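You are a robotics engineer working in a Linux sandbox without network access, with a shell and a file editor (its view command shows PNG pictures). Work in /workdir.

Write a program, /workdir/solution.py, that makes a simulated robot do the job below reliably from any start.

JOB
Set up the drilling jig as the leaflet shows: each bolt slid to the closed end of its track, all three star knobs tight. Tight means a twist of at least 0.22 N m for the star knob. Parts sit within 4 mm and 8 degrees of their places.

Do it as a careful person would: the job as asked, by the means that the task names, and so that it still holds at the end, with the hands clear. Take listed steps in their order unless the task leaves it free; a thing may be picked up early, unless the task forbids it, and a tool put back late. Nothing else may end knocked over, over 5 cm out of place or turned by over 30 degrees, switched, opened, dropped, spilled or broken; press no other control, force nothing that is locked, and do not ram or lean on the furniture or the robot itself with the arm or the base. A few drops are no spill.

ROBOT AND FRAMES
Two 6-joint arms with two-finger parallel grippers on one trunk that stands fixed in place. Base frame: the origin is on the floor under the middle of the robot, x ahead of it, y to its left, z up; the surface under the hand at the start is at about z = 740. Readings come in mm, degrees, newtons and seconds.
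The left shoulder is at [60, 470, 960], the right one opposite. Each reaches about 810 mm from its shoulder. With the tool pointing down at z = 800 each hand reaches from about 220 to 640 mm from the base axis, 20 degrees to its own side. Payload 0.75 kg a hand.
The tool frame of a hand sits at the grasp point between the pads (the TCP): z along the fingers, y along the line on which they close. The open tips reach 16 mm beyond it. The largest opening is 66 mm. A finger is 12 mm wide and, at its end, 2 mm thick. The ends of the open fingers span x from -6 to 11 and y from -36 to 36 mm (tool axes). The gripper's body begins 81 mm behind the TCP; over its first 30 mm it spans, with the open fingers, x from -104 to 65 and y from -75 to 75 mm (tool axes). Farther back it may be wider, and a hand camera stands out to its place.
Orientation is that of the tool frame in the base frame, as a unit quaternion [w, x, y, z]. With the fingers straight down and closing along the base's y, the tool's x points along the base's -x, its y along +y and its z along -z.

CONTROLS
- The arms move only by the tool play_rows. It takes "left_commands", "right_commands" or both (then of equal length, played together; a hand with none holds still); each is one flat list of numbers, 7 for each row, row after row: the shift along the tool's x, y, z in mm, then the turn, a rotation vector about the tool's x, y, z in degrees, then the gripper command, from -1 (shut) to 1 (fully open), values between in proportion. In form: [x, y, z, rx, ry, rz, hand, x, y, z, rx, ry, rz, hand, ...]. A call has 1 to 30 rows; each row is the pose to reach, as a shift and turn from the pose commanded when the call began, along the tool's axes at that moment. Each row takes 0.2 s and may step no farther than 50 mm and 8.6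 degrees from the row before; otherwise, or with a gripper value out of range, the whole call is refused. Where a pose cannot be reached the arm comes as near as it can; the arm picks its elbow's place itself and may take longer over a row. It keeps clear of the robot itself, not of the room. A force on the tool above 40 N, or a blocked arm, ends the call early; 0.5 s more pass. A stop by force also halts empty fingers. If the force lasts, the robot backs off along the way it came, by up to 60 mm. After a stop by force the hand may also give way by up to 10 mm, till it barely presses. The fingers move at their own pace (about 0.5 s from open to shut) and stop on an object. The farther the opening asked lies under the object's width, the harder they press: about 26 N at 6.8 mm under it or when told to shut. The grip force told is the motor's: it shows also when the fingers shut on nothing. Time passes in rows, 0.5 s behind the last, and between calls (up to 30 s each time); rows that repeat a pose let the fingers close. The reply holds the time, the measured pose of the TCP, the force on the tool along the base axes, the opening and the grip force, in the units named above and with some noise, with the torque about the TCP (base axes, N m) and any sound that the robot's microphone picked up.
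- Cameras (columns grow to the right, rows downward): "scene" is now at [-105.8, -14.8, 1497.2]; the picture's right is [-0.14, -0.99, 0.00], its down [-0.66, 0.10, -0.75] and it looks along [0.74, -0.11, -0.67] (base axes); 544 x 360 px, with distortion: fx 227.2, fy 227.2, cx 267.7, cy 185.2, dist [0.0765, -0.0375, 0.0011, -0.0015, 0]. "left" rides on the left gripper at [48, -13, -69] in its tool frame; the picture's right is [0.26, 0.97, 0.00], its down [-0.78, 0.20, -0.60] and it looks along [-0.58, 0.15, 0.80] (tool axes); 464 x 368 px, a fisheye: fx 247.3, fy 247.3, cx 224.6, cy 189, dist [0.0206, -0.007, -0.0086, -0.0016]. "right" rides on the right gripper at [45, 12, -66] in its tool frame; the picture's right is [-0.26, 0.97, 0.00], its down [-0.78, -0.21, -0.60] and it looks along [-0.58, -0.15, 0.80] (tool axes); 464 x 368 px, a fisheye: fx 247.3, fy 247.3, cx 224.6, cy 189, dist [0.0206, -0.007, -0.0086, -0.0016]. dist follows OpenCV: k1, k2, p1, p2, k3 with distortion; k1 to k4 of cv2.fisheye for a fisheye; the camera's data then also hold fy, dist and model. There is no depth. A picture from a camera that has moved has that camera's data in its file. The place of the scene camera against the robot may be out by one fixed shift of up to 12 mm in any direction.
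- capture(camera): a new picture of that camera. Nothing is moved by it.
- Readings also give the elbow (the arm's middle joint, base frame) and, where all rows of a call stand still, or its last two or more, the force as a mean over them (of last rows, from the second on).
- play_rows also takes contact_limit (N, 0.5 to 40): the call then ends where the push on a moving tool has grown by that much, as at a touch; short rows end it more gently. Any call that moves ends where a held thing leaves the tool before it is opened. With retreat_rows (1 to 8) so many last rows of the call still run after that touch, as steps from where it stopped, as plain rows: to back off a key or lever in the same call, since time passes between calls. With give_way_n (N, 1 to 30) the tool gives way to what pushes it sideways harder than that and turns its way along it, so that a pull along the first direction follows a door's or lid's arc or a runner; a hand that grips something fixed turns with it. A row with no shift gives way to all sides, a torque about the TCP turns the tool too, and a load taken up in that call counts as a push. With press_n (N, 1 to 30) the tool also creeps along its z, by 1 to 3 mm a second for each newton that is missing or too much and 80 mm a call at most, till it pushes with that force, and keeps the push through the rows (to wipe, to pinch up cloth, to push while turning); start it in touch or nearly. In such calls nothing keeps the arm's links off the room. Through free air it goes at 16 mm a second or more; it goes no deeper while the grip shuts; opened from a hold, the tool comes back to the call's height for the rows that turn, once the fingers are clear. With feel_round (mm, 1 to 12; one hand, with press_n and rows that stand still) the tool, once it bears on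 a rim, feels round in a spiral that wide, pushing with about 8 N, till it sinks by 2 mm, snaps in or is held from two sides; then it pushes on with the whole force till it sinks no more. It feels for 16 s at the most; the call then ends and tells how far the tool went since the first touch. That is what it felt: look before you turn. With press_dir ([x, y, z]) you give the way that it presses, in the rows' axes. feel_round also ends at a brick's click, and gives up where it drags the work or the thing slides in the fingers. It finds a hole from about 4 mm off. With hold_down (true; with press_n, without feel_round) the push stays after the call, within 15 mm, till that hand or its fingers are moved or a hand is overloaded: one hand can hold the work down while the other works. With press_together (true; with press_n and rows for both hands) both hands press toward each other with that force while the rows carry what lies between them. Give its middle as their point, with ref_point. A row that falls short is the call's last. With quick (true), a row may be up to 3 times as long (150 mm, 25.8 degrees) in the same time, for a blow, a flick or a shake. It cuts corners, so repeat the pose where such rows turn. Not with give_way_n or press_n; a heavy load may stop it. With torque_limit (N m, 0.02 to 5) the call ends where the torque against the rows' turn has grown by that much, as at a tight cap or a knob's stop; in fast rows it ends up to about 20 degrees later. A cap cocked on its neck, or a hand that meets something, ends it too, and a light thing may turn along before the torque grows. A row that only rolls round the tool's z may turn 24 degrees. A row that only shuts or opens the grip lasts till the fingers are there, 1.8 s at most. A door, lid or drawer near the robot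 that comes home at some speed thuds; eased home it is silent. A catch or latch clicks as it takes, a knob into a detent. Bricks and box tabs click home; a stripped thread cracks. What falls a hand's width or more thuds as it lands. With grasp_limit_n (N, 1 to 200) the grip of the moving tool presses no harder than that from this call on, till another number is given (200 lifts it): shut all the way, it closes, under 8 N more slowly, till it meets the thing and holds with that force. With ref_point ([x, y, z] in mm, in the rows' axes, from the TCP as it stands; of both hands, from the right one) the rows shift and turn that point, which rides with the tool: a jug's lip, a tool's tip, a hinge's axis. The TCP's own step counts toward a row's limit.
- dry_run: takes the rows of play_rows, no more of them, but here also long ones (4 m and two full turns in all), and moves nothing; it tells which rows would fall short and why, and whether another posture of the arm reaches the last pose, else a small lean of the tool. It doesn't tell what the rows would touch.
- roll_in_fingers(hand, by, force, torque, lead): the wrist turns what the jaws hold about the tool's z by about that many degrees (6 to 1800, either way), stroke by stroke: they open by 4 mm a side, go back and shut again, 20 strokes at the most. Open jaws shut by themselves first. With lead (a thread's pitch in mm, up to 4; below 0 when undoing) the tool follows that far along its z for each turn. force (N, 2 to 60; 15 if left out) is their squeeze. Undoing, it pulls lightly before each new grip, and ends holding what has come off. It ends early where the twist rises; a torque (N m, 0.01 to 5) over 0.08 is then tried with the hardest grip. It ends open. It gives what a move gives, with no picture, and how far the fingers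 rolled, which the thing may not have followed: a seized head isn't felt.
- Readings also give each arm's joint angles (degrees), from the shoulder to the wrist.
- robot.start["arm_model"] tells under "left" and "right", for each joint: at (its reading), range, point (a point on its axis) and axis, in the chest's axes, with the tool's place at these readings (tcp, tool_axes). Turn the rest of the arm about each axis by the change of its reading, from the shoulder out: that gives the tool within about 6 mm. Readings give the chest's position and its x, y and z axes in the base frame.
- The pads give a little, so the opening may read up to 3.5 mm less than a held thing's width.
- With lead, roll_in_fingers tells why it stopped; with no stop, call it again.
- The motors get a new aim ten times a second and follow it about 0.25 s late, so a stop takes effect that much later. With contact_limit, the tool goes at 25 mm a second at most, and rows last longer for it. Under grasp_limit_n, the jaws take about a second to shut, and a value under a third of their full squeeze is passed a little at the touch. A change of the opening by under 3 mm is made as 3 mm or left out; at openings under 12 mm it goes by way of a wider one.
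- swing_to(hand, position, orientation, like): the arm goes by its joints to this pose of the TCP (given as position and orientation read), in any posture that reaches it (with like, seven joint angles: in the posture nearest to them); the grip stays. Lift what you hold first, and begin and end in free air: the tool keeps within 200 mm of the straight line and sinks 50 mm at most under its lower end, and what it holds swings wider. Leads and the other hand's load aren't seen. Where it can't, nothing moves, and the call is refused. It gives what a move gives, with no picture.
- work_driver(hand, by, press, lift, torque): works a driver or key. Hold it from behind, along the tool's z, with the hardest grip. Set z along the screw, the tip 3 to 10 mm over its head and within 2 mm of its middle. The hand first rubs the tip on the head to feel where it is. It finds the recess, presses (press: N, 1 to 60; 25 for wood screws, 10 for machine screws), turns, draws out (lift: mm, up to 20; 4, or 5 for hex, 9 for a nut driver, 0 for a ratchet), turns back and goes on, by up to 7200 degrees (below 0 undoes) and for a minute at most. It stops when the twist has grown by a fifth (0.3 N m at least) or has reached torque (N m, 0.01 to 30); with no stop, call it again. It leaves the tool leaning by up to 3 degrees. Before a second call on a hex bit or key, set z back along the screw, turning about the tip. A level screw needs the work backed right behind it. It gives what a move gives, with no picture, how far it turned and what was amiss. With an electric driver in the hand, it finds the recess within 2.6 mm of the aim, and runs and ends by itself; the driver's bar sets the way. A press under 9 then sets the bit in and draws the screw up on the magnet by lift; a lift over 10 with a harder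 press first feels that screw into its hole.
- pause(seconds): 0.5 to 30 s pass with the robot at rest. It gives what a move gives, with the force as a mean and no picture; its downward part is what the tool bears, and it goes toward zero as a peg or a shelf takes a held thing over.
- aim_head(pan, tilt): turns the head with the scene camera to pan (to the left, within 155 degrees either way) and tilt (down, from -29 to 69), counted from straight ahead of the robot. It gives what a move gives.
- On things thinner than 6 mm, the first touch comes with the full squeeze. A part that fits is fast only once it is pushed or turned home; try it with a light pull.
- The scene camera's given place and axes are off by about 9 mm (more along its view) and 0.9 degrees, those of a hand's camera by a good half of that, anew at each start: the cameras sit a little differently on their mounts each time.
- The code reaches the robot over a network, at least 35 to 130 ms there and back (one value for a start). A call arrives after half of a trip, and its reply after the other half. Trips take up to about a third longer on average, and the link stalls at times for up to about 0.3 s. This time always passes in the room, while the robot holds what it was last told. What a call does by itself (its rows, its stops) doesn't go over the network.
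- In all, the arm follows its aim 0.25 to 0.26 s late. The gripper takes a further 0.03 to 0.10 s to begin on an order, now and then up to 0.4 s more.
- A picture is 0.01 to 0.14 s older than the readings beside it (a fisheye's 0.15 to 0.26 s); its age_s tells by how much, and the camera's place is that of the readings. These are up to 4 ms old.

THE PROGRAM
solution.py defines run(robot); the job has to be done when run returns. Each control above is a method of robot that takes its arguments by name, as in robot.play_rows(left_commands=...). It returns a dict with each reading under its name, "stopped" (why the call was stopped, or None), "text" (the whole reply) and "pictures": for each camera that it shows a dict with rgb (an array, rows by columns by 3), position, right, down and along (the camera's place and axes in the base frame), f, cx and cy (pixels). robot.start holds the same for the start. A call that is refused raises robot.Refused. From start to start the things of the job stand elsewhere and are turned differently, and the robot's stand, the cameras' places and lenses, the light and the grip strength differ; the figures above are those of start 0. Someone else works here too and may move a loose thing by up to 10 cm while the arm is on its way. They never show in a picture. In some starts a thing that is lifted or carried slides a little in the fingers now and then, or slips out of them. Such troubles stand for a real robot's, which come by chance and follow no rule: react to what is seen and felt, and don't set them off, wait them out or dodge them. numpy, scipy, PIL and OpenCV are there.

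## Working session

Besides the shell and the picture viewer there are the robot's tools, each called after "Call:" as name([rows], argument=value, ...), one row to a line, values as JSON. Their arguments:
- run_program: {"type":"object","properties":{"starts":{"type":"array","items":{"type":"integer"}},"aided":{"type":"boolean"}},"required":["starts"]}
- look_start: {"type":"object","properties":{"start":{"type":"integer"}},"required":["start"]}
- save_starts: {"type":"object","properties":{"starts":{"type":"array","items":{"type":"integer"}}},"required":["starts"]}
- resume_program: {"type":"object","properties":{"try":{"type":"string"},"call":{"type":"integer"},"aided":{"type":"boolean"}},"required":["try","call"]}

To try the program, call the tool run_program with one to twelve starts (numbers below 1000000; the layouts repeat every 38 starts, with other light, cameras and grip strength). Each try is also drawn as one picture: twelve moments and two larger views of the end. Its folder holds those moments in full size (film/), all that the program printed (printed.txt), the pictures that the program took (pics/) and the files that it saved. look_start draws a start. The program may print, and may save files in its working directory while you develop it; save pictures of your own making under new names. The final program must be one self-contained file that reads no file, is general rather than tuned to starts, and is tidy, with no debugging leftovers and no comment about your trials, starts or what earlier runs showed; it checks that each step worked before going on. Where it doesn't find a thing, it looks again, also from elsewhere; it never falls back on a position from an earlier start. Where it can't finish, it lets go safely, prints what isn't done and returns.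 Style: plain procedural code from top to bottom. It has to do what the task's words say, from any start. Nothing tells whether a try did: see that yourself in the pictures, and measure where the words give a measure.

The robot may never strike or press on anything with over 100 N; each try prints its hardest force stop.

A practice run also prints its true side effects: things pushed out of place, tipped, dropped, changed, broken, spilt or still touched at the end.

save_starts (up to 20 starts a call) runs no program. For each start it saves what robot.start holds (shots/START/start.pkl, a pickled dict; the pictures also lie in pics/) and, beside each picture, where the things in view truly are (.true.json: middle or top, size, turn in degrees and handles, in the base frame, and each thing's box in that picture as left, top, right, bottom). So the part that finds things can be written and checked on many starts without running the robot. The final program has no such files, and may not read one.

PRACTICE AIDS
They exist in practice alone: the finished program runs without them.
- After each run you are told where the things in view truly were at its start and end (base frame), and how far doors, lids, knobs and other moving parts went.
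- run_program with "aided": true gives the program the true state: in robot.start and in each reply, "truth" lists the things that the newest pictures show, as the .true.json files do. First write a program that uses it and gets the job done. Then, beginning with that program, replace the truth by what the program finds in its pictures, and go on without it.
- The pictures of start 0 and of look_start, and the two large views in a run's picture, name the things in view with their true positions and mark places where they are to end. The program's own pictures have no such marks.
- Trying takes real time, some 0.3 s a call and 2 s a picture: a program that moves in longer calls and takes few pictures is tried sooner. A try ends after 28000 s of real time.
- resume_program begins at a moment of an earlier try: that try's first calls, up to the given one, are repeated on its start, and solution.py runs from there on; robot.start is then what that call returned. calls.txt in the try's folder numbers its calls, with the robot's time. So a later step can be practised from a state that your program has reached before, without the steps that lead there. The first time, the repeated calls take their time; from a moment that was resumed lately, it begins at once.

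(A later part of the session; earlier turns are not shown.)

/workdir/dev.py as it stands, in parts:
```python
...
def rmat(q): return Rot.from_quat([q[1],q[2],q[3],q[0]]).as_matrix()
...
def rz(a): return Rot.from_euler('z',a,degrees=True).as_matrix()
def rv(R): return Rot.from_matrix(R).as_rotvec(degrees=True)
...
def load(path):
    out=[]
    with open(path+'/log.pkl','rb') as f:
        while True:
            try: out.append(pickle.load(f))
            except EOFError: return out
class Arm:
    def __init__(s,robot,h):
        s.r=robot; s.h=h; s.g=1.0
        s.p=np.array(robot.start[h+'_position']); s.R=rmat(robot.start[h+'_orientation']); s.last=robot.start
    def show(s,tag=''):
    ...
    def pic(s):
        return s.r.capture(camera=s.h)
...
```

View /workdir/tmp/a.png

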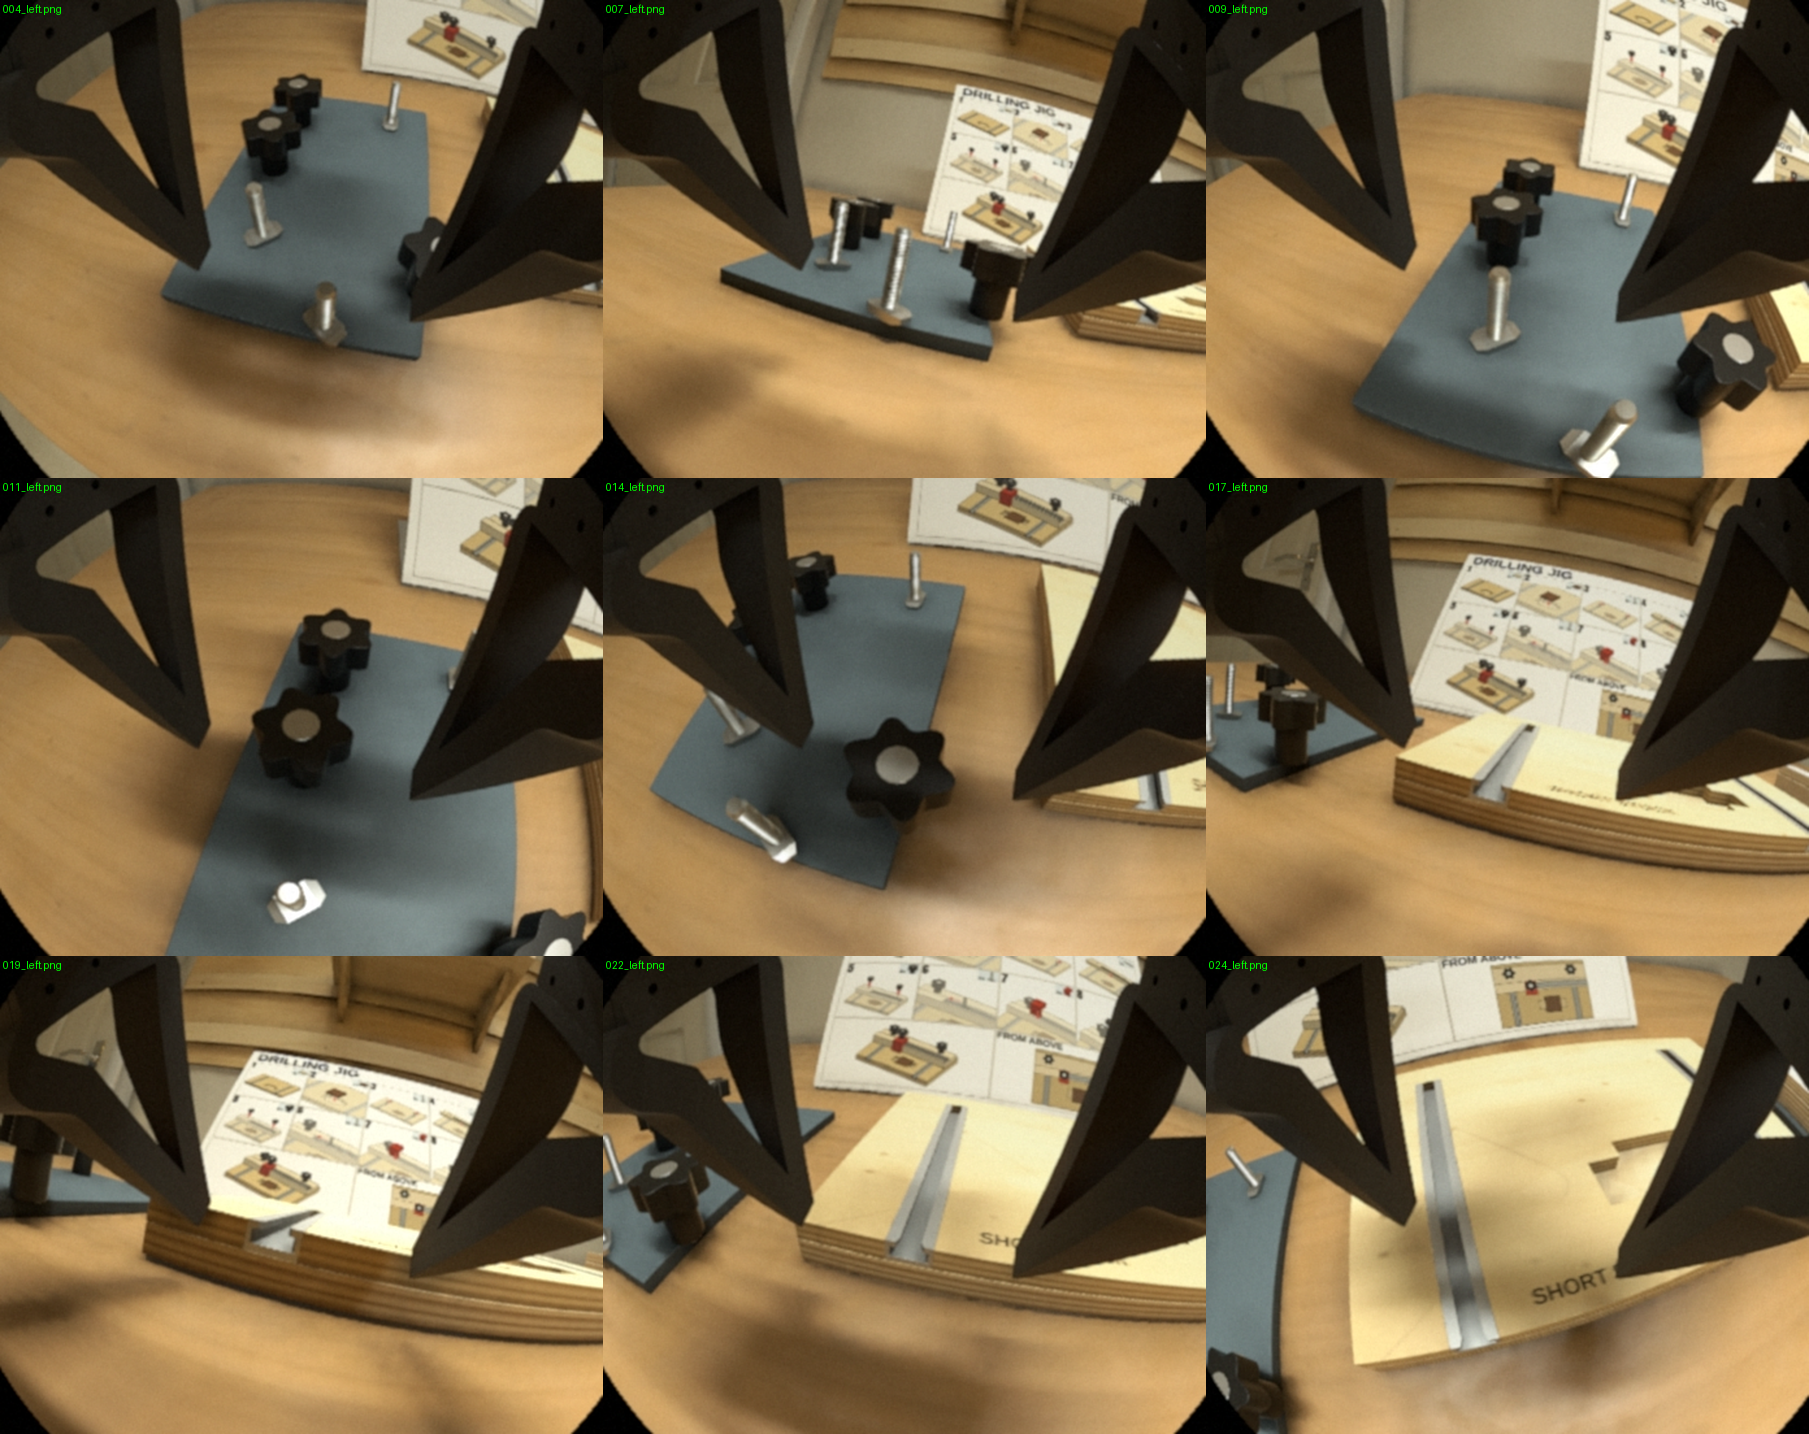

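View /workdir/tmp/b.png

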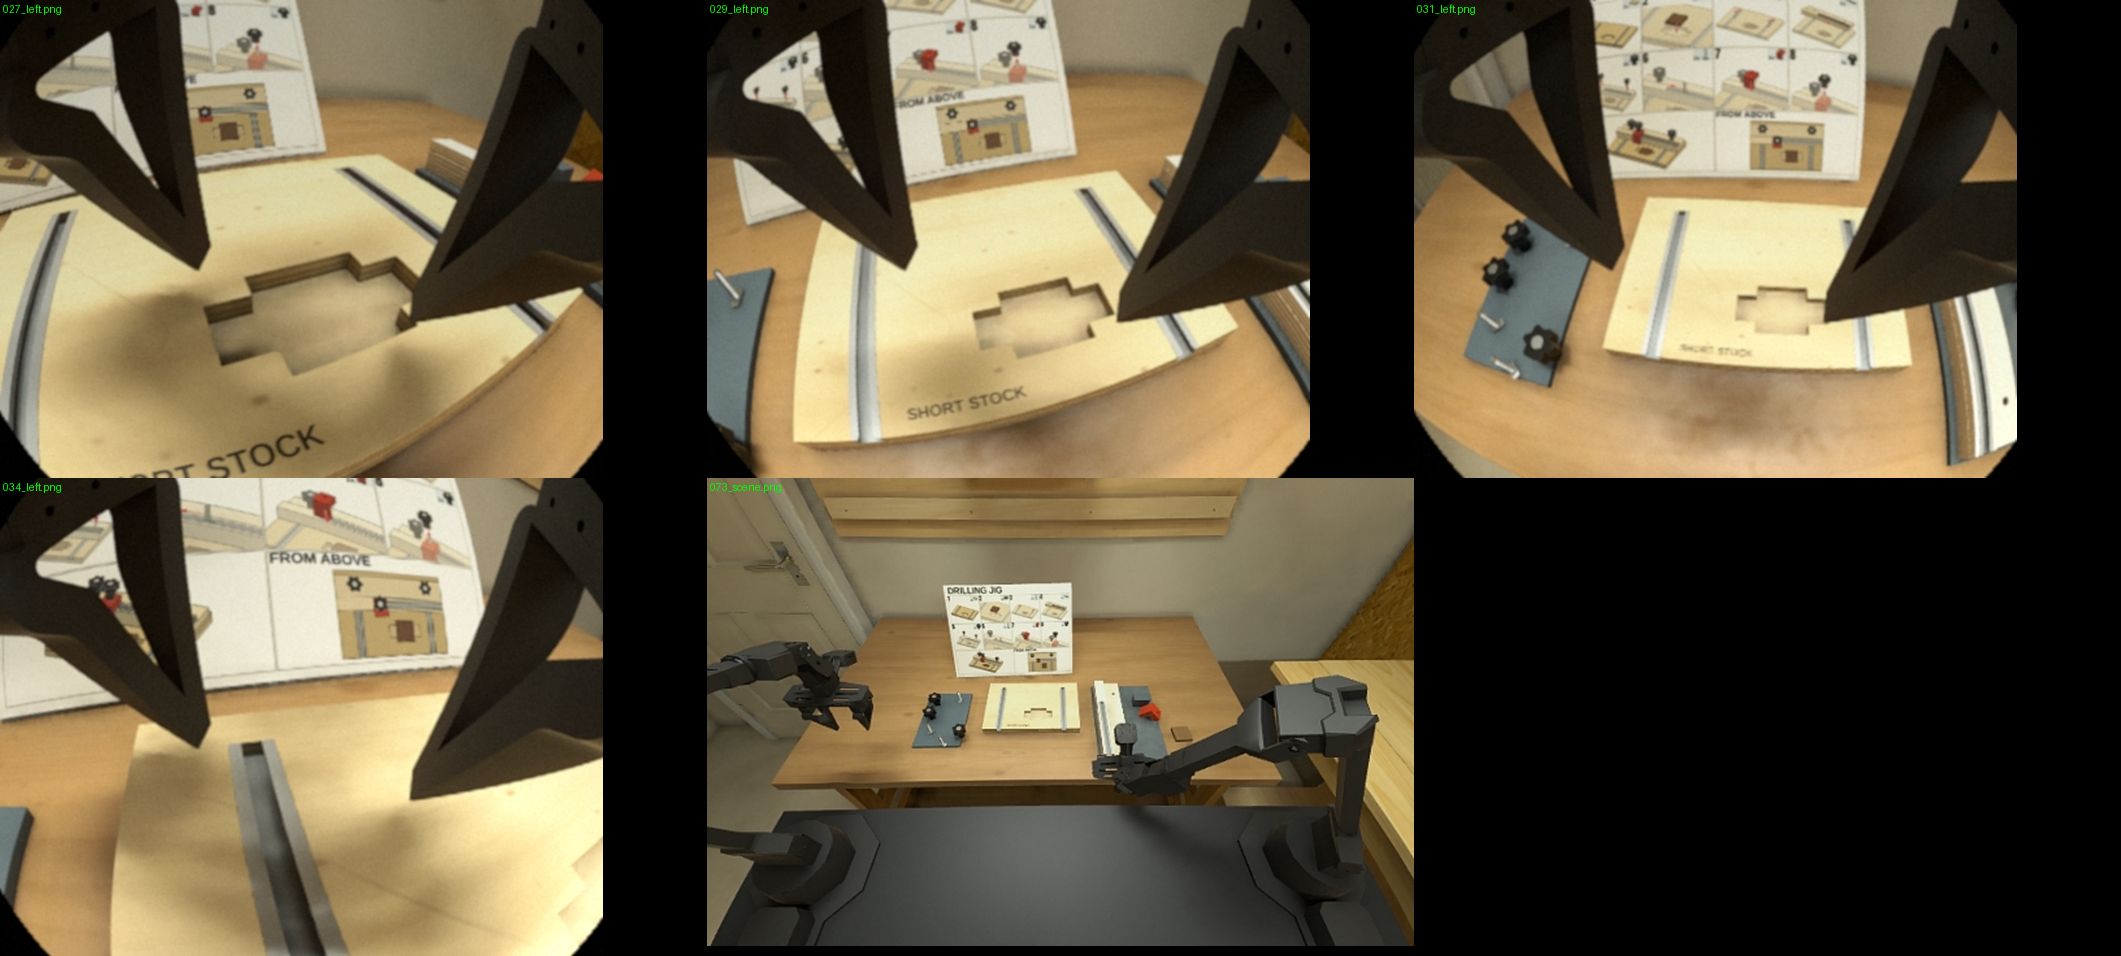

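View /workdir/tmp/c.png

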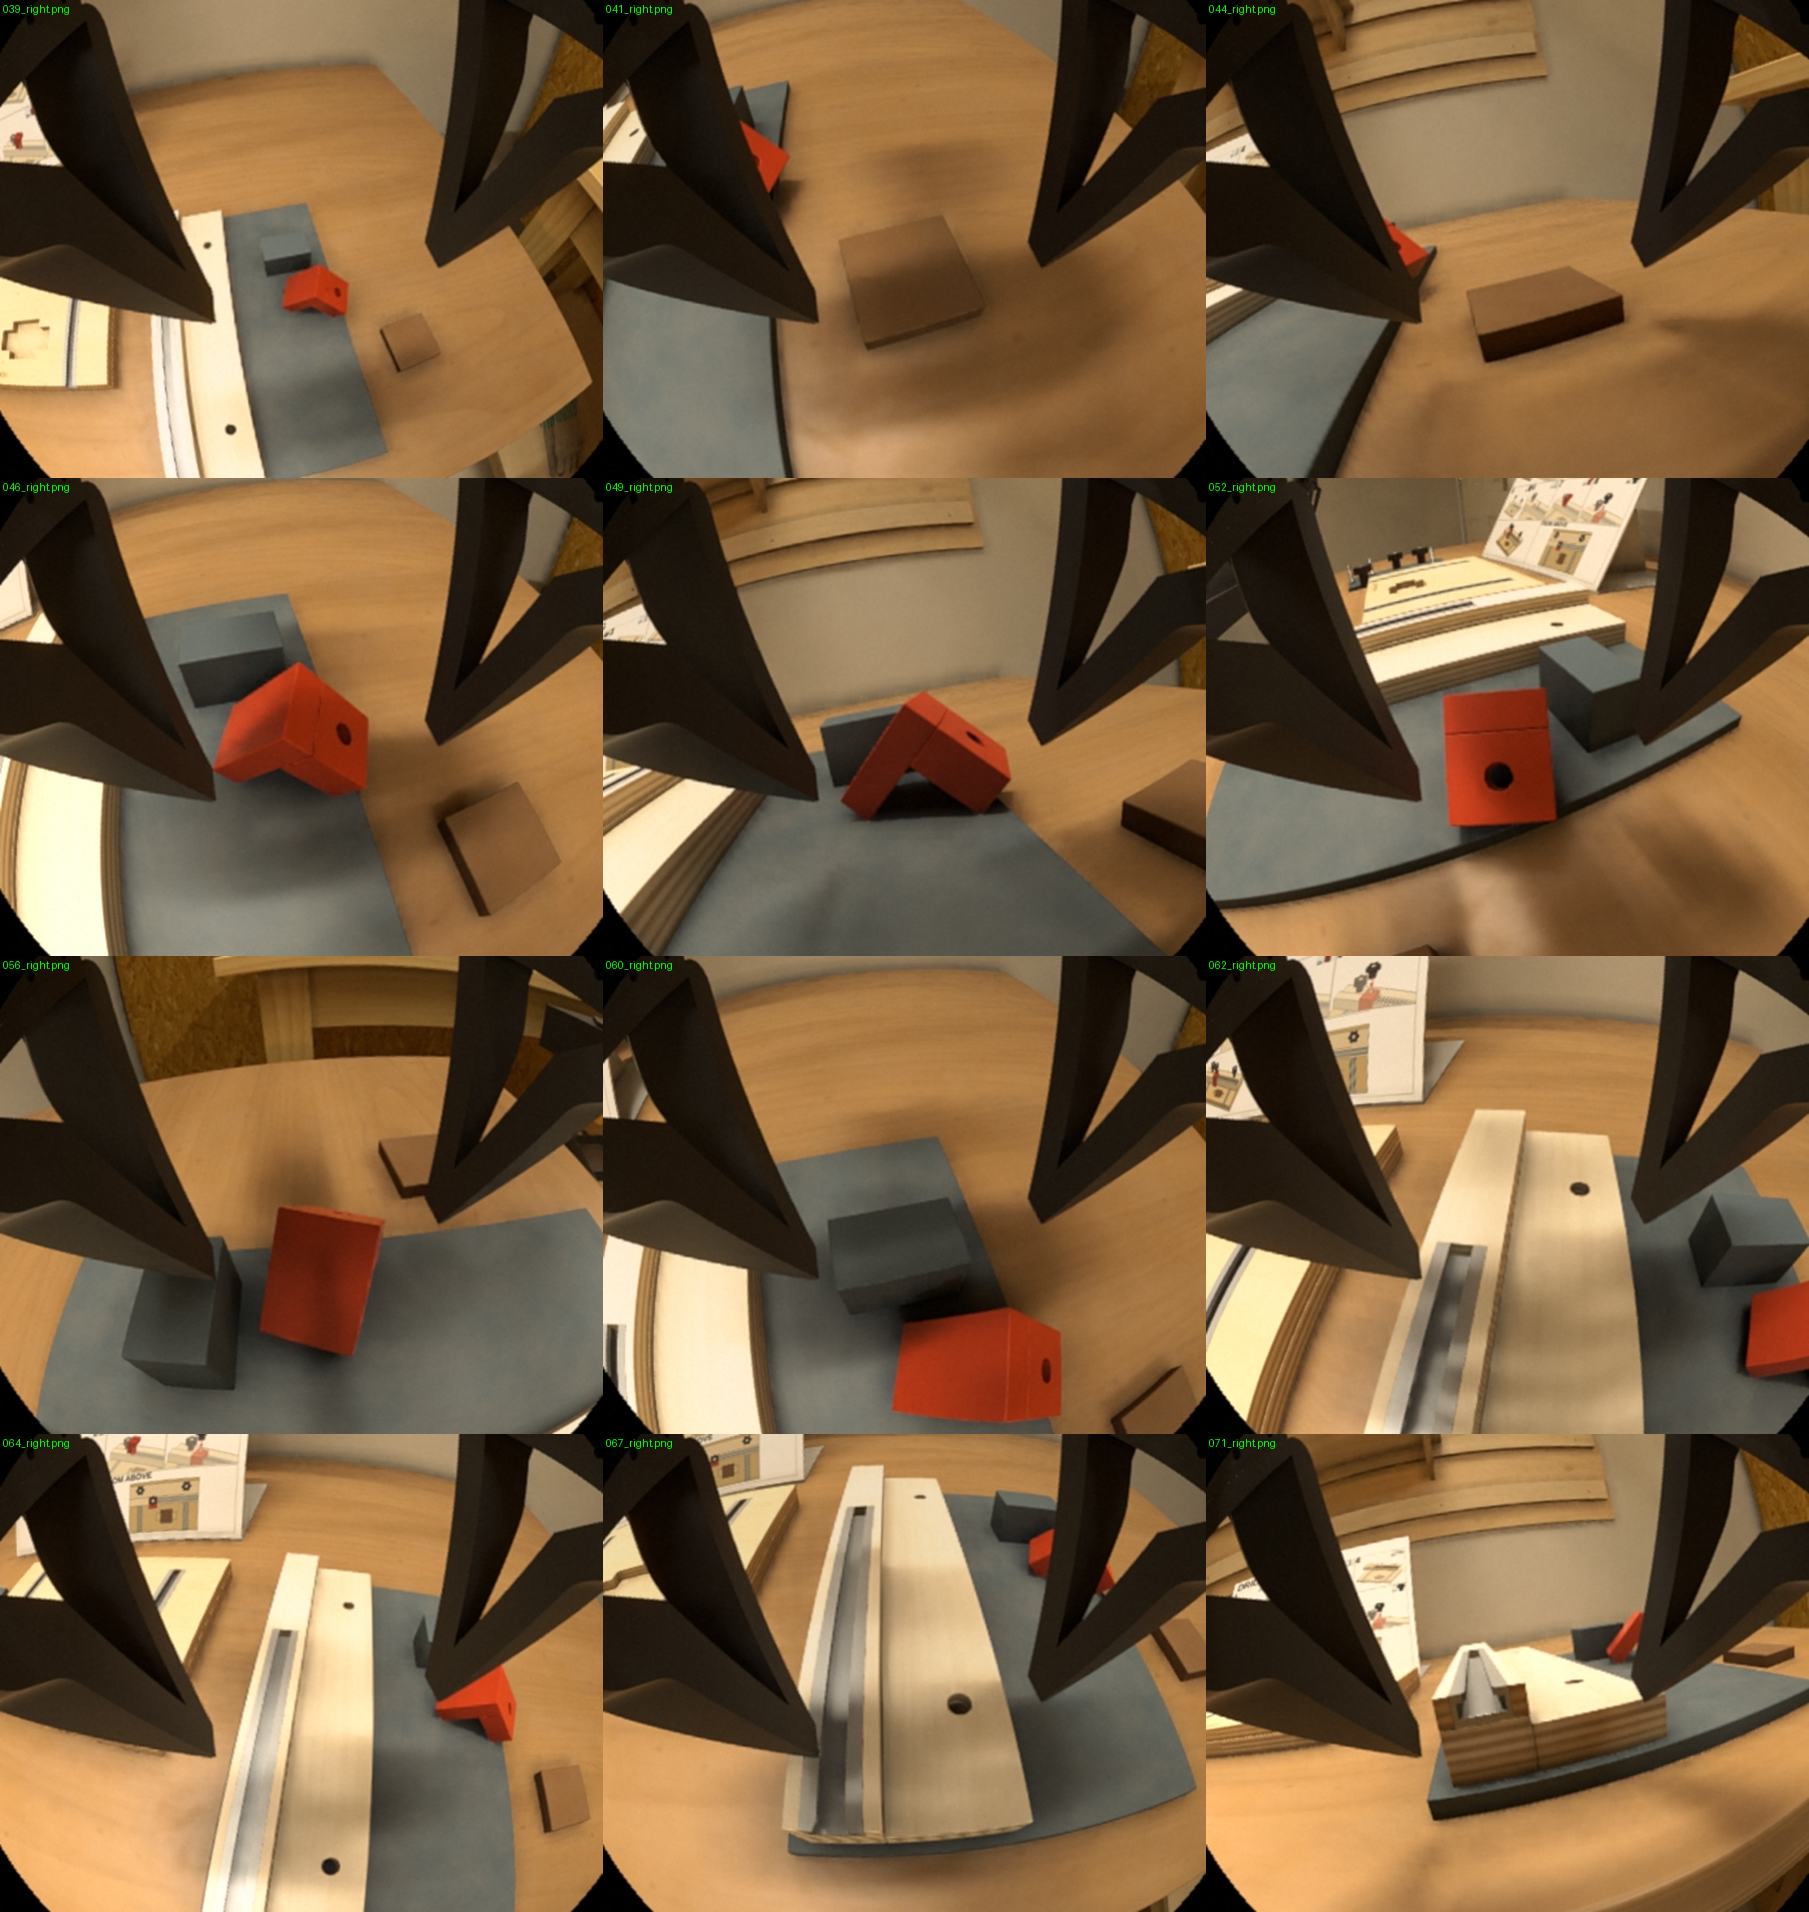

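```bash
cd /workdir; cat > geo.py <<'E'
import numpy as np, cv2
from scipy.spatial.transform import Rotation as Rot
from dev import *
def T_(R=np.eye(3),p=(0,0,0)):
    T=np.eye(4); T[:3,:3]=R; T[:3,3]=p; return T
inv=np.linalg.inv
def ap(T,P): return np.asarray(P)@T[:3,:3].T+T[:3,3]
def campose(pic):
    R=np.array([pic['right'],pic['down'],pic['along']]).T
    u,_,v=np.linalg.svd(R); return T_(u@v,pic['position'])
def project(pic,P):
    x,y,z=P[...,0],P[...,1],P[...,2]; k=pic['dist']
    if pic['model']=='fisheye':
        r=np.hypot(x,y)+1e-9; t=np.minimum(np.arctan2(r,z),1.35); t2=t*t
        s=t*(1+t2*(k[0]+t2*(k[1]+t2*(k[2]+t2*k[3]))))/r
        u,v=x*s,y*s
    else:
        a,b=x/z,y/z; r2=np.minimum(a*a+b*b,3); s=1+r2*(k[0]+r2*(k[1]+r2*k[4]))
        u=a*s+2*k[2]*a*b+k[3]*(r2+2*a*a); v=b*s+k[2]*(r2+2*b*b)+2*k[3]*a*b
    return np.stack([pic['f']*u+pic['cx'],pic['fy']*v+pic['cy']],-1)
def rays(pic,uv):
    uv=np.asarray(uv,float); a=(uv[...,0]-pic['cx'])/pic['f']; b=(uv[...,1]-pic['cy'])/pic['fy']; k=pic['dist']
    if pic['model']=='fisheye':
        d=np.hypot(a,b)+1e-9; t=d.copy()
        for _ in range(8):
            t2=np.minimum(t*t,1.8); t=d/(1+t2*(k[0]+t2*(k[1]+t2*(k[2]+t2*k[3]))))
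        return np.stack([a/d*np.sin(t),b/d*np.sin(t),np.cos(t)],-1)
    x,y=a.copy(),b.copy()
    for _ in range(10):
        r2=x*x+y*y; s=1+r2*(k[0]+r2*(k[1]+r2*k[4]))
        x,y=(a-2*k[2]*x*y-k[3]*(r2+2*x*x))/s,(b-k[2]*(r2+2*y*y)-2*k[3]*x*y)/s
    D=np.stack([x,y,np.ones_like(x)],-1); return D/np.linalg.norm(D,axis=-1,keepdims=True)
def rectify(pic,Tco,o,eu,ev,ur,vr,res):
    U,V=np.meshgrid(np.arange(ur[0],ur[1],res),np.arange(vr[1],vr[0],-res))
    P=np.array(o)+U[...,None]*np.array(eu)+V[...,None]*np.array(ev)
    uv=project(pic,ap(Tco,P)).astype(np.float32)
    return cv2.remap(pic['rgb'],uv[...,0],uv[...,1],cv2.INTER_CUBIC)
def grid(im,ur,vr,res,step,alpha=.35):
    g=im.copy()
    for u in np.arange(np.ceil(ur[0]/step)*step,ur[1],step):
        x=int(round((u-ur[0])/res)); cv2.line(g,(x,0),(x,im.shape[0]),(0,0,255),1); cv2.putText(g,'%g'%u,(x+2,10),0,.4,(0,255,0))
    for v in np.arange(np.ceil(vr[0]/step)*step,vr[1],step):
        y=int(round((vr[1]-v)/res)); cv2.line(g,(0,y),(im.shape[1],y),(0,0,255),1); cv2.putText(g,'%g'%v,(0,y-2),0,.4,(0,255,0))
    return cv2.addWeighted(g,alpha,im,1-alpha,0)
def save(n,im): cv2.imwrite(n,np.ascontiguousarray(im[...,::-1]))
def pictures(path):
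    out=[];last=None
    for name,k,r in load(path):
        if 'left_position' in r: last=r
        for c,p in r['pictures'].items():
            p=dict(p); p['cam']=c; p['read']=last; p['truth']=r.get('truth'); out.append(p)
    return out
def pnp(pic,P,uv,T0):
    from scipy.optimize import least_squares
    def mk(x): return T_(Rot.from_rotvec(x[:3]).as_matrix(),x[3:])@T0
    s=least_squares(lambda x:(project(pic,ap(mk(x),P))-uv).ravel(),np.zeros(6),x_scale=[.01]*3+[1]*3)
    return mk(s.x),s.fun
E
cat > t1.py <<'E'
from geo import *
P=pictures('runs/007_start1')
for i,p in enumerate(P): print(i,p['cam'],round(p['f']),end='; ')
B=T_(rz(-90),[555,80,740])
def un(x,y,ox,oy): return [463-((x-ox+.5)/1.3-.5),367-((y-oy+.5)/1.3-.5)]
p=P[15]
uv=np.array([un(1647,197,1414,0),un(1603,347,1414,0),un(1912,366,1414,0)])
T0=inv(campose(p))@B
print(project(p,ap(T0,np.array([[-150,100,26],[-150,-100,26],[150,-100,26.]]))),uv)
T,e=pnp(p,np.array([[-150,100,26],[-150,-100,26],[150,-100,26.]]),uv,T0)
print(inv(T@inv(B))[:3,3]-p['position'], rv(inv(T@inv(B))[:3,:3]@campose(p)[:3,:3].T))
a=(-170,170),(-120,120),.33
save('tmp/a.png',grid(rectify(p,T,[0,0,26],[1,0,0],[0,1,0],*a),*a,20))
E
python3 t1.py
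```

```text
0 scene 231; 1 right 247; 2 left 247; 3 left 247; 4 left 247; 5 left 247; 6 left 247; 7 left 247; 8 left 247; 9 left 247; 10 left 247; 11 left 247; 12 left 247; 13 left 247; 14 left 247; 15 left 247; 16 left 247; 17 right 247; 18 right 247; 19 right 247; 20 right 247; 21 right 247; 22 right 247; 23 right 247; 24 right 247; 25 right 247; 26 right 247; 27 right 247; 28 right 247; 29 scene 231; [[285.9 224.7]
 [319.4 107.7]
 [ 82.9  95.4]] [[283.9 215.6]
 [317.7 100.2]
 [ 80.   85.6]]
[ 27.9 -78.1  -4.7] [12.4  3.   3. ]
```

View /workdir/tmp/a.png

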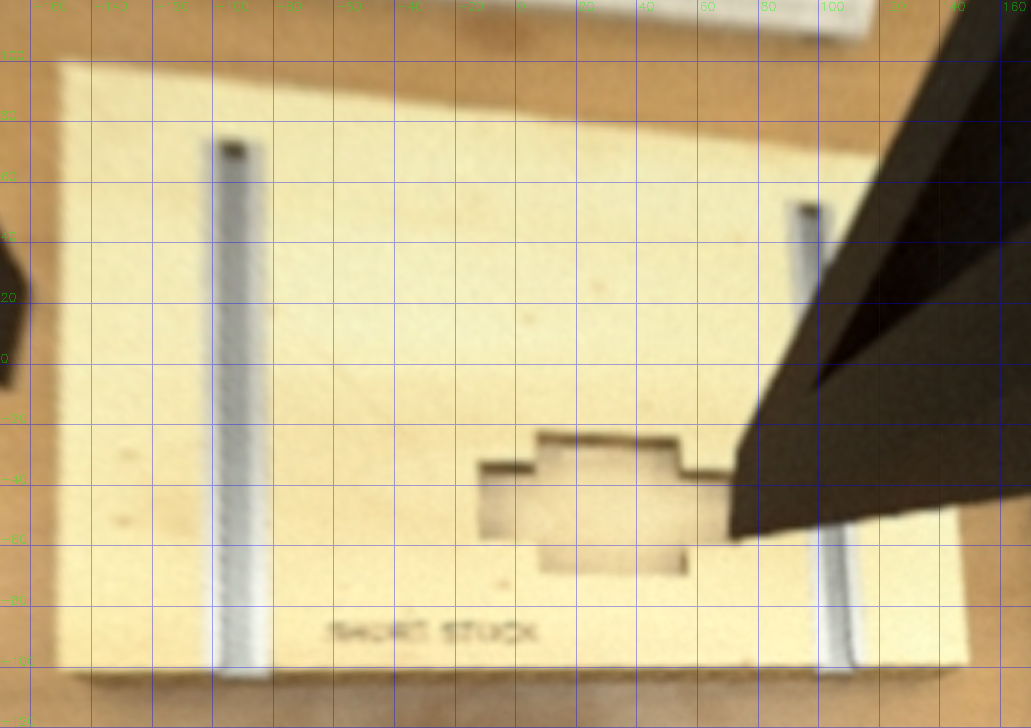

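```bash
cd /workdir; cat > edge.py <<'E'
from geo import *
BRIGHT=(1,0,0); WOOD=(.5,1.2,0); YELLOW=(.15,1.5,0); ANY=(0,0,0); RED=(0,0,1.2)
def prepare(pic):
    if 'gx' in pic: return pic
    im=cv2.GaussianBlur(pic['rgb'].astype(np.float32),(0,0),.7)
    mean=cv2.GaussianBlur(im,(0,0),3)+25
    mix=np.array([[1/3,1/3,1/3],[.5,.5,-1],[1,-1,0]],np.float32)
    for k,(a,b) in (('gx',(1,0)),('gy',(0,1))):
        pic[k]=(cv2.Sobel(im,cv2.CV_32F,a,b,ksize=3)/8/mean)@mix.T
    h,w=im.shape[:2]
    free=np.ones((h,w),np.uint8)
    if pic['model']=='fisheye':
        Y,X=np.mgrid[:h,:w]; free[np.hypot(X-pic['cx'],Y-pic['cy'])>252]=0
        dark=(cv2.GaussianBlur(im,(0,0),1).max(2)<75).astype(np.uint8)
        n,lab,st,_=cv2.connectedComponentsWithStats(cv2.morphologyEx(dark,cv2.MORPH_OPEN,np.ones((5,5))))
        for i in range(1,n):
            if st[i,4]>5000: free[lab==i]=0
        free=cv2.erode(free,np.ones((7,7)))
    free[:2]=free[-2:]=0; free[:,:2]=free[:,-2:]=0
    pic['free']=free.astype(np.float32)
    return pic
def box(x0,x1,y0,y1,z0,z1):
    return np.array([[-1,0,0,-x0],[1,0,0,x1],[0,-1,0,-y0],[0,1,0,y1],[0,0,-1,-z0],[0,0,1,z1]],float)
def hidden(P,eye,solids,eps=.3):
    D=eye-P; L=np.linalg.norm(D,axis=1); D=D/L[:,None]; out=np.zeros(len(P),bool)
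    for S in solids:
        a=D@S[:,:3].T; b=S[:,3]-eps-P@S[:,:3].T
        t=b/np.where(np.abs(a)<1e-9,1e-9,a)
        lo=np.where(a<=-1e-9,t,0).max(1); hi=np.where(a>-1e-9,t,1e9).min(1)
        out|=np.maximum(lo,0)<np.minimum(hi,L)
    return out
class Model:
    def __init__(s): s.P=[];s.T=[];s.S=[];s.W=[];s.solids=[];s.tag=[]
    def line(s,a,b,side,kind,n,tag=''):
        a,b=np.array(a,float),np.array(b,float)
        for t in (np.arange(n)+.5)/n:
            s.P.append(a+(b-a)*t); s.T.append((b-a)/n); s.S.append(side); s.W.append(kind); s.tag.append(tag)
    def ring(s,c,r,sign,kind,n,tag=''):
        for a in np.arange(n)*2*np.pi/n:
            e=np.array([np.cos(a),np.sin(a),0])
            s.P.append(np.array(c)+r*e); s.T.append(np.array([-e[1],e[0],0])*2*np.pi*r/n); s.S.append(sign*e); s.W.append(kind); s.tag.append(tag)
    def done(s):
        s.P,s.T,s.S,s.W,s.tag=map(np.array,(s.P,s.T,s.S,s.W,s.tag)); return s
def look(img,uv): return cv2.remap(img,uv[...,0].astype(np.float32),uv[...,1].astype(np.float32),cv2.INTER_LINEAR)
def visible(pic,m,T):
    P=ap(T,m.P); uv=project(pic,P)
    t=project(pic,ap(T,m.P+m.T))-uv; ln=np.linalg.norm(t,axis=1)+1e-9
    n=np.stack([-t[:,1],t[:,0]],1)/ln[:,None]
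    sd=project(pic,ap(T,m.P+.3*m.S))-uv
    n*=np.where((n*sd).sum(1)<0,-1,1)[:,None]
    ok=(look(pic['free'],uv[None])[0]>.9)&(P[:,2]>5)&~hidden(m.P,inv(T)[:3,3],m.solids)
    i=np.nonzero(ok)[0]
    return i,uv[i],n[i],np.minimum(ln[i]/4,1.5)
def search(pic,uv,n,W,reach):
    s=np.arange(-np.ceil(2*reach)-1,np.ceil(2*reach)+2)*.5
    q=uv[:,None]+s[None,:,None]*n[:,None]
    gx,gy=look(pic['gx'],q),look(pic['gy'],q)
    d=gx*n[:,0,None,None]+gy*n[:,1,None,None]; t=gy*n[:,0,None,None]-gx*n[:,1,None,None]
    signed=W.any(1)[:,None]
    e=np.where(signed,(d*W[:,None]).sum(2),np.linalg.norm(d,axis=2))
    c=np.where(signed,np.abs((t*W[:,None]).sum(2)),np.linalg.norm(t,axis=2))
    g=np.maximum(e-1.2*c,0)*(look(pic['free'],q)>.5)
    peak=(e[:,1:-1]>=e[:,:-2])&(e[:,1:-1]>e[:,2:])
    sc=peak*(g/(g+.06))[:,1:-1]*np.exp(-(s[1:-1]/reach)**2)
    k=sc.argmax(1)+1; j=np.arange(len(k))
    a,b,c=e[j,k-1],e[j,k],e[j,k+1]
    off=s[k]+.5*np.clip(.5*(a-c)/np.minimum(a-2*b+c,-1e-9),-.5,.5)
    gg=g[j,k]*(sc.max(1)>0)
    return off,gg*gg/(gg*gg+.025**2)
def bundle(terms,x0,prior,reaches,verbose=False):
    "terms(x) -> list of (pic, model, T)"
    x=np.array(x0,float); prior=np.asarray(prior,float)
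    for reach in reaches:
        tt=terms(x); obs=[]
        for pic,m,T in tt:
            i,uv,n,w=visible(pic,m,T)
            if len(i): off,q=search(pic,uv,n,m.W[i],reach)
            else: off=q=w
            obs.append((i,uv,n,off,w*q,w))
        def res(tt): return np.concatenate([((project(p,ap(T,m.P[o[0]]))-o[1])*o[2]).sum(1)-o[3] for (p,m,T),o in zip(tt,obs)])
        r0=res(tt); J=np.stack([(res(terms(x+.02*np.eye(len(x))[k]))-r0)/.02 for k in range(len(x))],1)
        w0=np.concatenate([o[4] for o in obs]); d=np.zeros(len(x))
        for sc in np.geomspace(reach/2,max(.35,reach/8),6):
            r=r0+J@d; w=w0/(1+(r/sc)**2)/max(sc,.5)**2/8
            H=J.T@(J*w[:,None])+np.diag(1/prior**2)
            d=np.linalg.solve(H,-J.T@(w*r0)-(x-x0)/prior**2)
        x+=d; r=r0+J@d
        fit=(w0*np.exp(-r**2/1.)).sum()/np.concatenate([o[5] for o in obs]).sum()
        if verbose: print(reach,round(fit,3))
    return x,fit,np.sqrt(np.diag(inv(H)))
def draw(pic,mts,scale=2,crop=None):
    im=cv2.resize(pic['rgb'],None,fx=scale,fy=scale,interpolation=cv2.INTER_CUBIC)
    for m,T in mts:
        i,uv,n,w=visible(pic,m,T)
        for u in uv: cv2.circle(im,tuple(np.round((u+.5)*scale-.5).astype(int)),1,(0,255,0) if scale>1.5 else (0,0,255),-1 if scale>2.5 else 0)
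    if crop: im=im[int(crop[1]*scale):int(crop[3]*scale),int(crop[0]*scale):int(crop[2]*scale)]
    return im[::-1,::-1] if pic['model']=='fisheye' else im
def tile(ims,cols):
    h=max(i.shape[0] for i in ims); w=max(i.shape[1] for i in ims)
    W=np.zeros((h*((len(ims)+cols-1)//cols),w*cols,3),np.uint8)
    for k,i in enumerate(ims): W[k//cols*h:k//cols*h+i.shape[0],k%cols*w:k%cols*w+i.shape[1]]=i
    return W
def nudge(x,at=(0,0,0)):
    R=Rot.from_rotvec(x[3:6],degrees=True).as_matrix(); return T_(R,x[:3]+np.array(at)-R@at)
def toolpose(r,h): return T_(rmat(r[h+'_orientation']),r[h+'_position'])
E
cat > t2.py <<'E'
from edge import *
from functools import lru_cache
P=pictures('runs/007_start1')
B=T_(rz(-90),[555,80,740])
D0=dict(ta=-100,tb=100,tw=9.5,sw=4.5,end=78,pu=20,pv=-40,pw=26,ph=26,nw=44,nh=15,pd=9)
@lru_cache(50)
def base(vals):
    d=type('D',(),dict(zip(D0,vals))); m=Model(); z=26
    m.solids=[box(-150,150,-100,100,0,z-d.pd),box(-150,d.pu-d.nw,-100,100,0,z),box(d.pu+d.nw,150,-100,100,0,z),box(-150,150,-100,d.pv-d.ph,0,z),box(-150,150,d.pv+d.ph,100,0,z)]
    for s in (-1,1):
        m.line([s*150,-100,z],[s*150,100,z],[-s,0,0],BRIGHT,50)
        for t in (d.ta,d.tb):
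            m.line([t+s*d.tw,-98,z],[t+s*d.tw,d.end,z],[s,0,0],YELLOW,45)
            m.line([t+s*d.sw,-90,z],[t+s*d.sw,d.end,z],[s,0,0],ANY,30)
        m.line([d.pu-d.pw,d.pv+s*d.ph,z],[d.pu+d.pw,d.pv+s*d.ph,z],[0,s,0],BRIGHT,16)
        m.line([d.pu+s*d.nw,d.pv-d.nh,z],[d.pu+s*d.nw,d.pv+d.nh,z],[s,0,0],BRIGHT,10)
        for k in (-1,1):
            m.line([d.pu+s*d.pw,d.pv+k*d.nh,z],[d.pu+s*d.pw,d.pv+k*d.ph,z],[s,0,0],BRIGHT,4)
            m.line([d.pu+s*d.pw,d.pv+k*d.nh,z],[d.pu+s*d.nw,d.pv+k*d.nh,z],[0,k,0],BRIGHT,6)
        m.line([d.pu-d.pw,d.pv+s*d.ph,z-d.pd],[d.pu+d.pw,d.pv+s*d.ph,z-d.pd],[0,-s,0],BRIGHT,16)
    m.line([-150,100,z],[150,100,z],[0,-1,0],BRIGHT,75)
    for a,b in ((-150,-112),(-88,88),(112,150)): m.line([a,-100,z],[b,-100,z],[0,1,0],BRIGHT,(b-a)//4)
    for t in (d.ta,d.tb): m.line([t-d.sw,d.end,z],[t+d.sw,d.end,z],[0,1,0],BRIGHT,4)
    return m.done()
if __name__=='__main__':
    ids=[10,11,12,13,14,15,16]
    for i in ids: prepare(P[i])
    def camT(p,x):
        tool=toolpose(p['read'],p['cam']); return inv(nudge(x,tool[:3,3])@campose(p))
    m=base(tuple(D0.values())); X=[]
    for i in ids:
        p=P[i]; best=None; rng=np.random.default_rng(0)
        for k in range(12):
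            x0=rng.normal(size=6)*([3]*3+[1.5]*3)*(k>0)
            x,f,sd=bundle(lambda x:[(p,m,camT(p,x)@B)],x0,[6]*3+[4]*3,[20,12,8,5,3,2])
            if best is None or f>best[1]: best=x,f
        print(i,best); X.append(best[0])
    n=len(ids)
    x,f,sd=bundle(lambda x:[(P[i],base(tuple(x[6*n:])),camT(P[i],x[6*k:6*k+6])@B) for k,i in enumerate(ids)],np.r_[np.ravel(X),list(D0.values())],([6]*3+[4]*3)*n+[10]*len(D0),[10,8,6,5,4,3,2,2],True)
    print(x[:6*n].reshape(-1,6)); print({k:round(float(v),2) for k,v in zip(D0,x[6*n:])},sd[6*n:])
    pickle.dump({i:camT(P[i],x[6*k:6*k+6])@B for k,i in enumerate(ids)},open('tmp/baseT.pkl','wb'))
    save('tmp/a.png',tile([draw(P[i],[(base(tuple(x[6*n:])),camT(P[i],x[6*k:6*k+6])@B)],1.5) for k,i in enumerate(ids) if i!=10],3))
E
time python3 t2.py
```

```text
10 (array([ -2.5, -10.2,   3.8,  -0.5,  -0.4,  -1.6]), np.float64(0.42812758633450154))
11 (array([ 1.8, -5. ,  3.1,  0.3, -1.7, -1.1]), np.float64(0.7186004526340465))
12 (array([ 1.3, -2.8,  0.9,  0.9, -2. , -0.4]), np.float64(0.7207246489788974))
13 (array([ 1. , -4.4,  2.1,  0.4, -1.5, -0.5]), np.float64(0.5411260589466758))
14 (array([ 1.7, -3.2,  1.5,  0.6, -2. , -0.1]), np.float64(0.7208426056842249))
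15 (array([ 3. , -2.5,  0.8,  1. , -2.2,  0.6]), np.float64(0.7577042570217069))
16 (array([ 2.3, -4.8,  1.6,  1. , -0.6, -0.2]), np.float64(0.6247603206285229))
10 0.757
8 0.767
6 0.768
5 0.769
4 0.77
3 0.772
2 0.773
2 0.774
[[ -5.  -11.3   4.2  -0.5  -0.3  -1.3]
 [  2.1  -5.    3.2   0.4  -1.4  -1. ]
 [  1.4  -2.5   0.5   0.8  -2.1  -0.4]
 [ -0.7  -4.4   2.2   0.4  -1.6  -0.5]
 [  1.8  -3.    1.3   0.6  -2.   -0.1]
 [  2.8  -2.    0.6   1.   -2.2   0.6]
 [ -1.1  -4.5   2.1   0.7  -1.8  -0.3]]
{'ta': -100.14, 'tb': 99.78, 'tw': 9.43, 'sw': 4.22, 'end': 77.93, 'pu': 19.55, 'pv': -42.35, 'pw': 25.28, 'ph': 25.21, 'nw': 44.75, 'nh': 13.8, 'pd': 10.14} [0.2 0.4 0.1 0.1 0.6 0.4 0.2 0.2 0.1 0.2 0.2 0.3]
real	0m3.381s
user	0m4.003s
sys	0m0.141s
```

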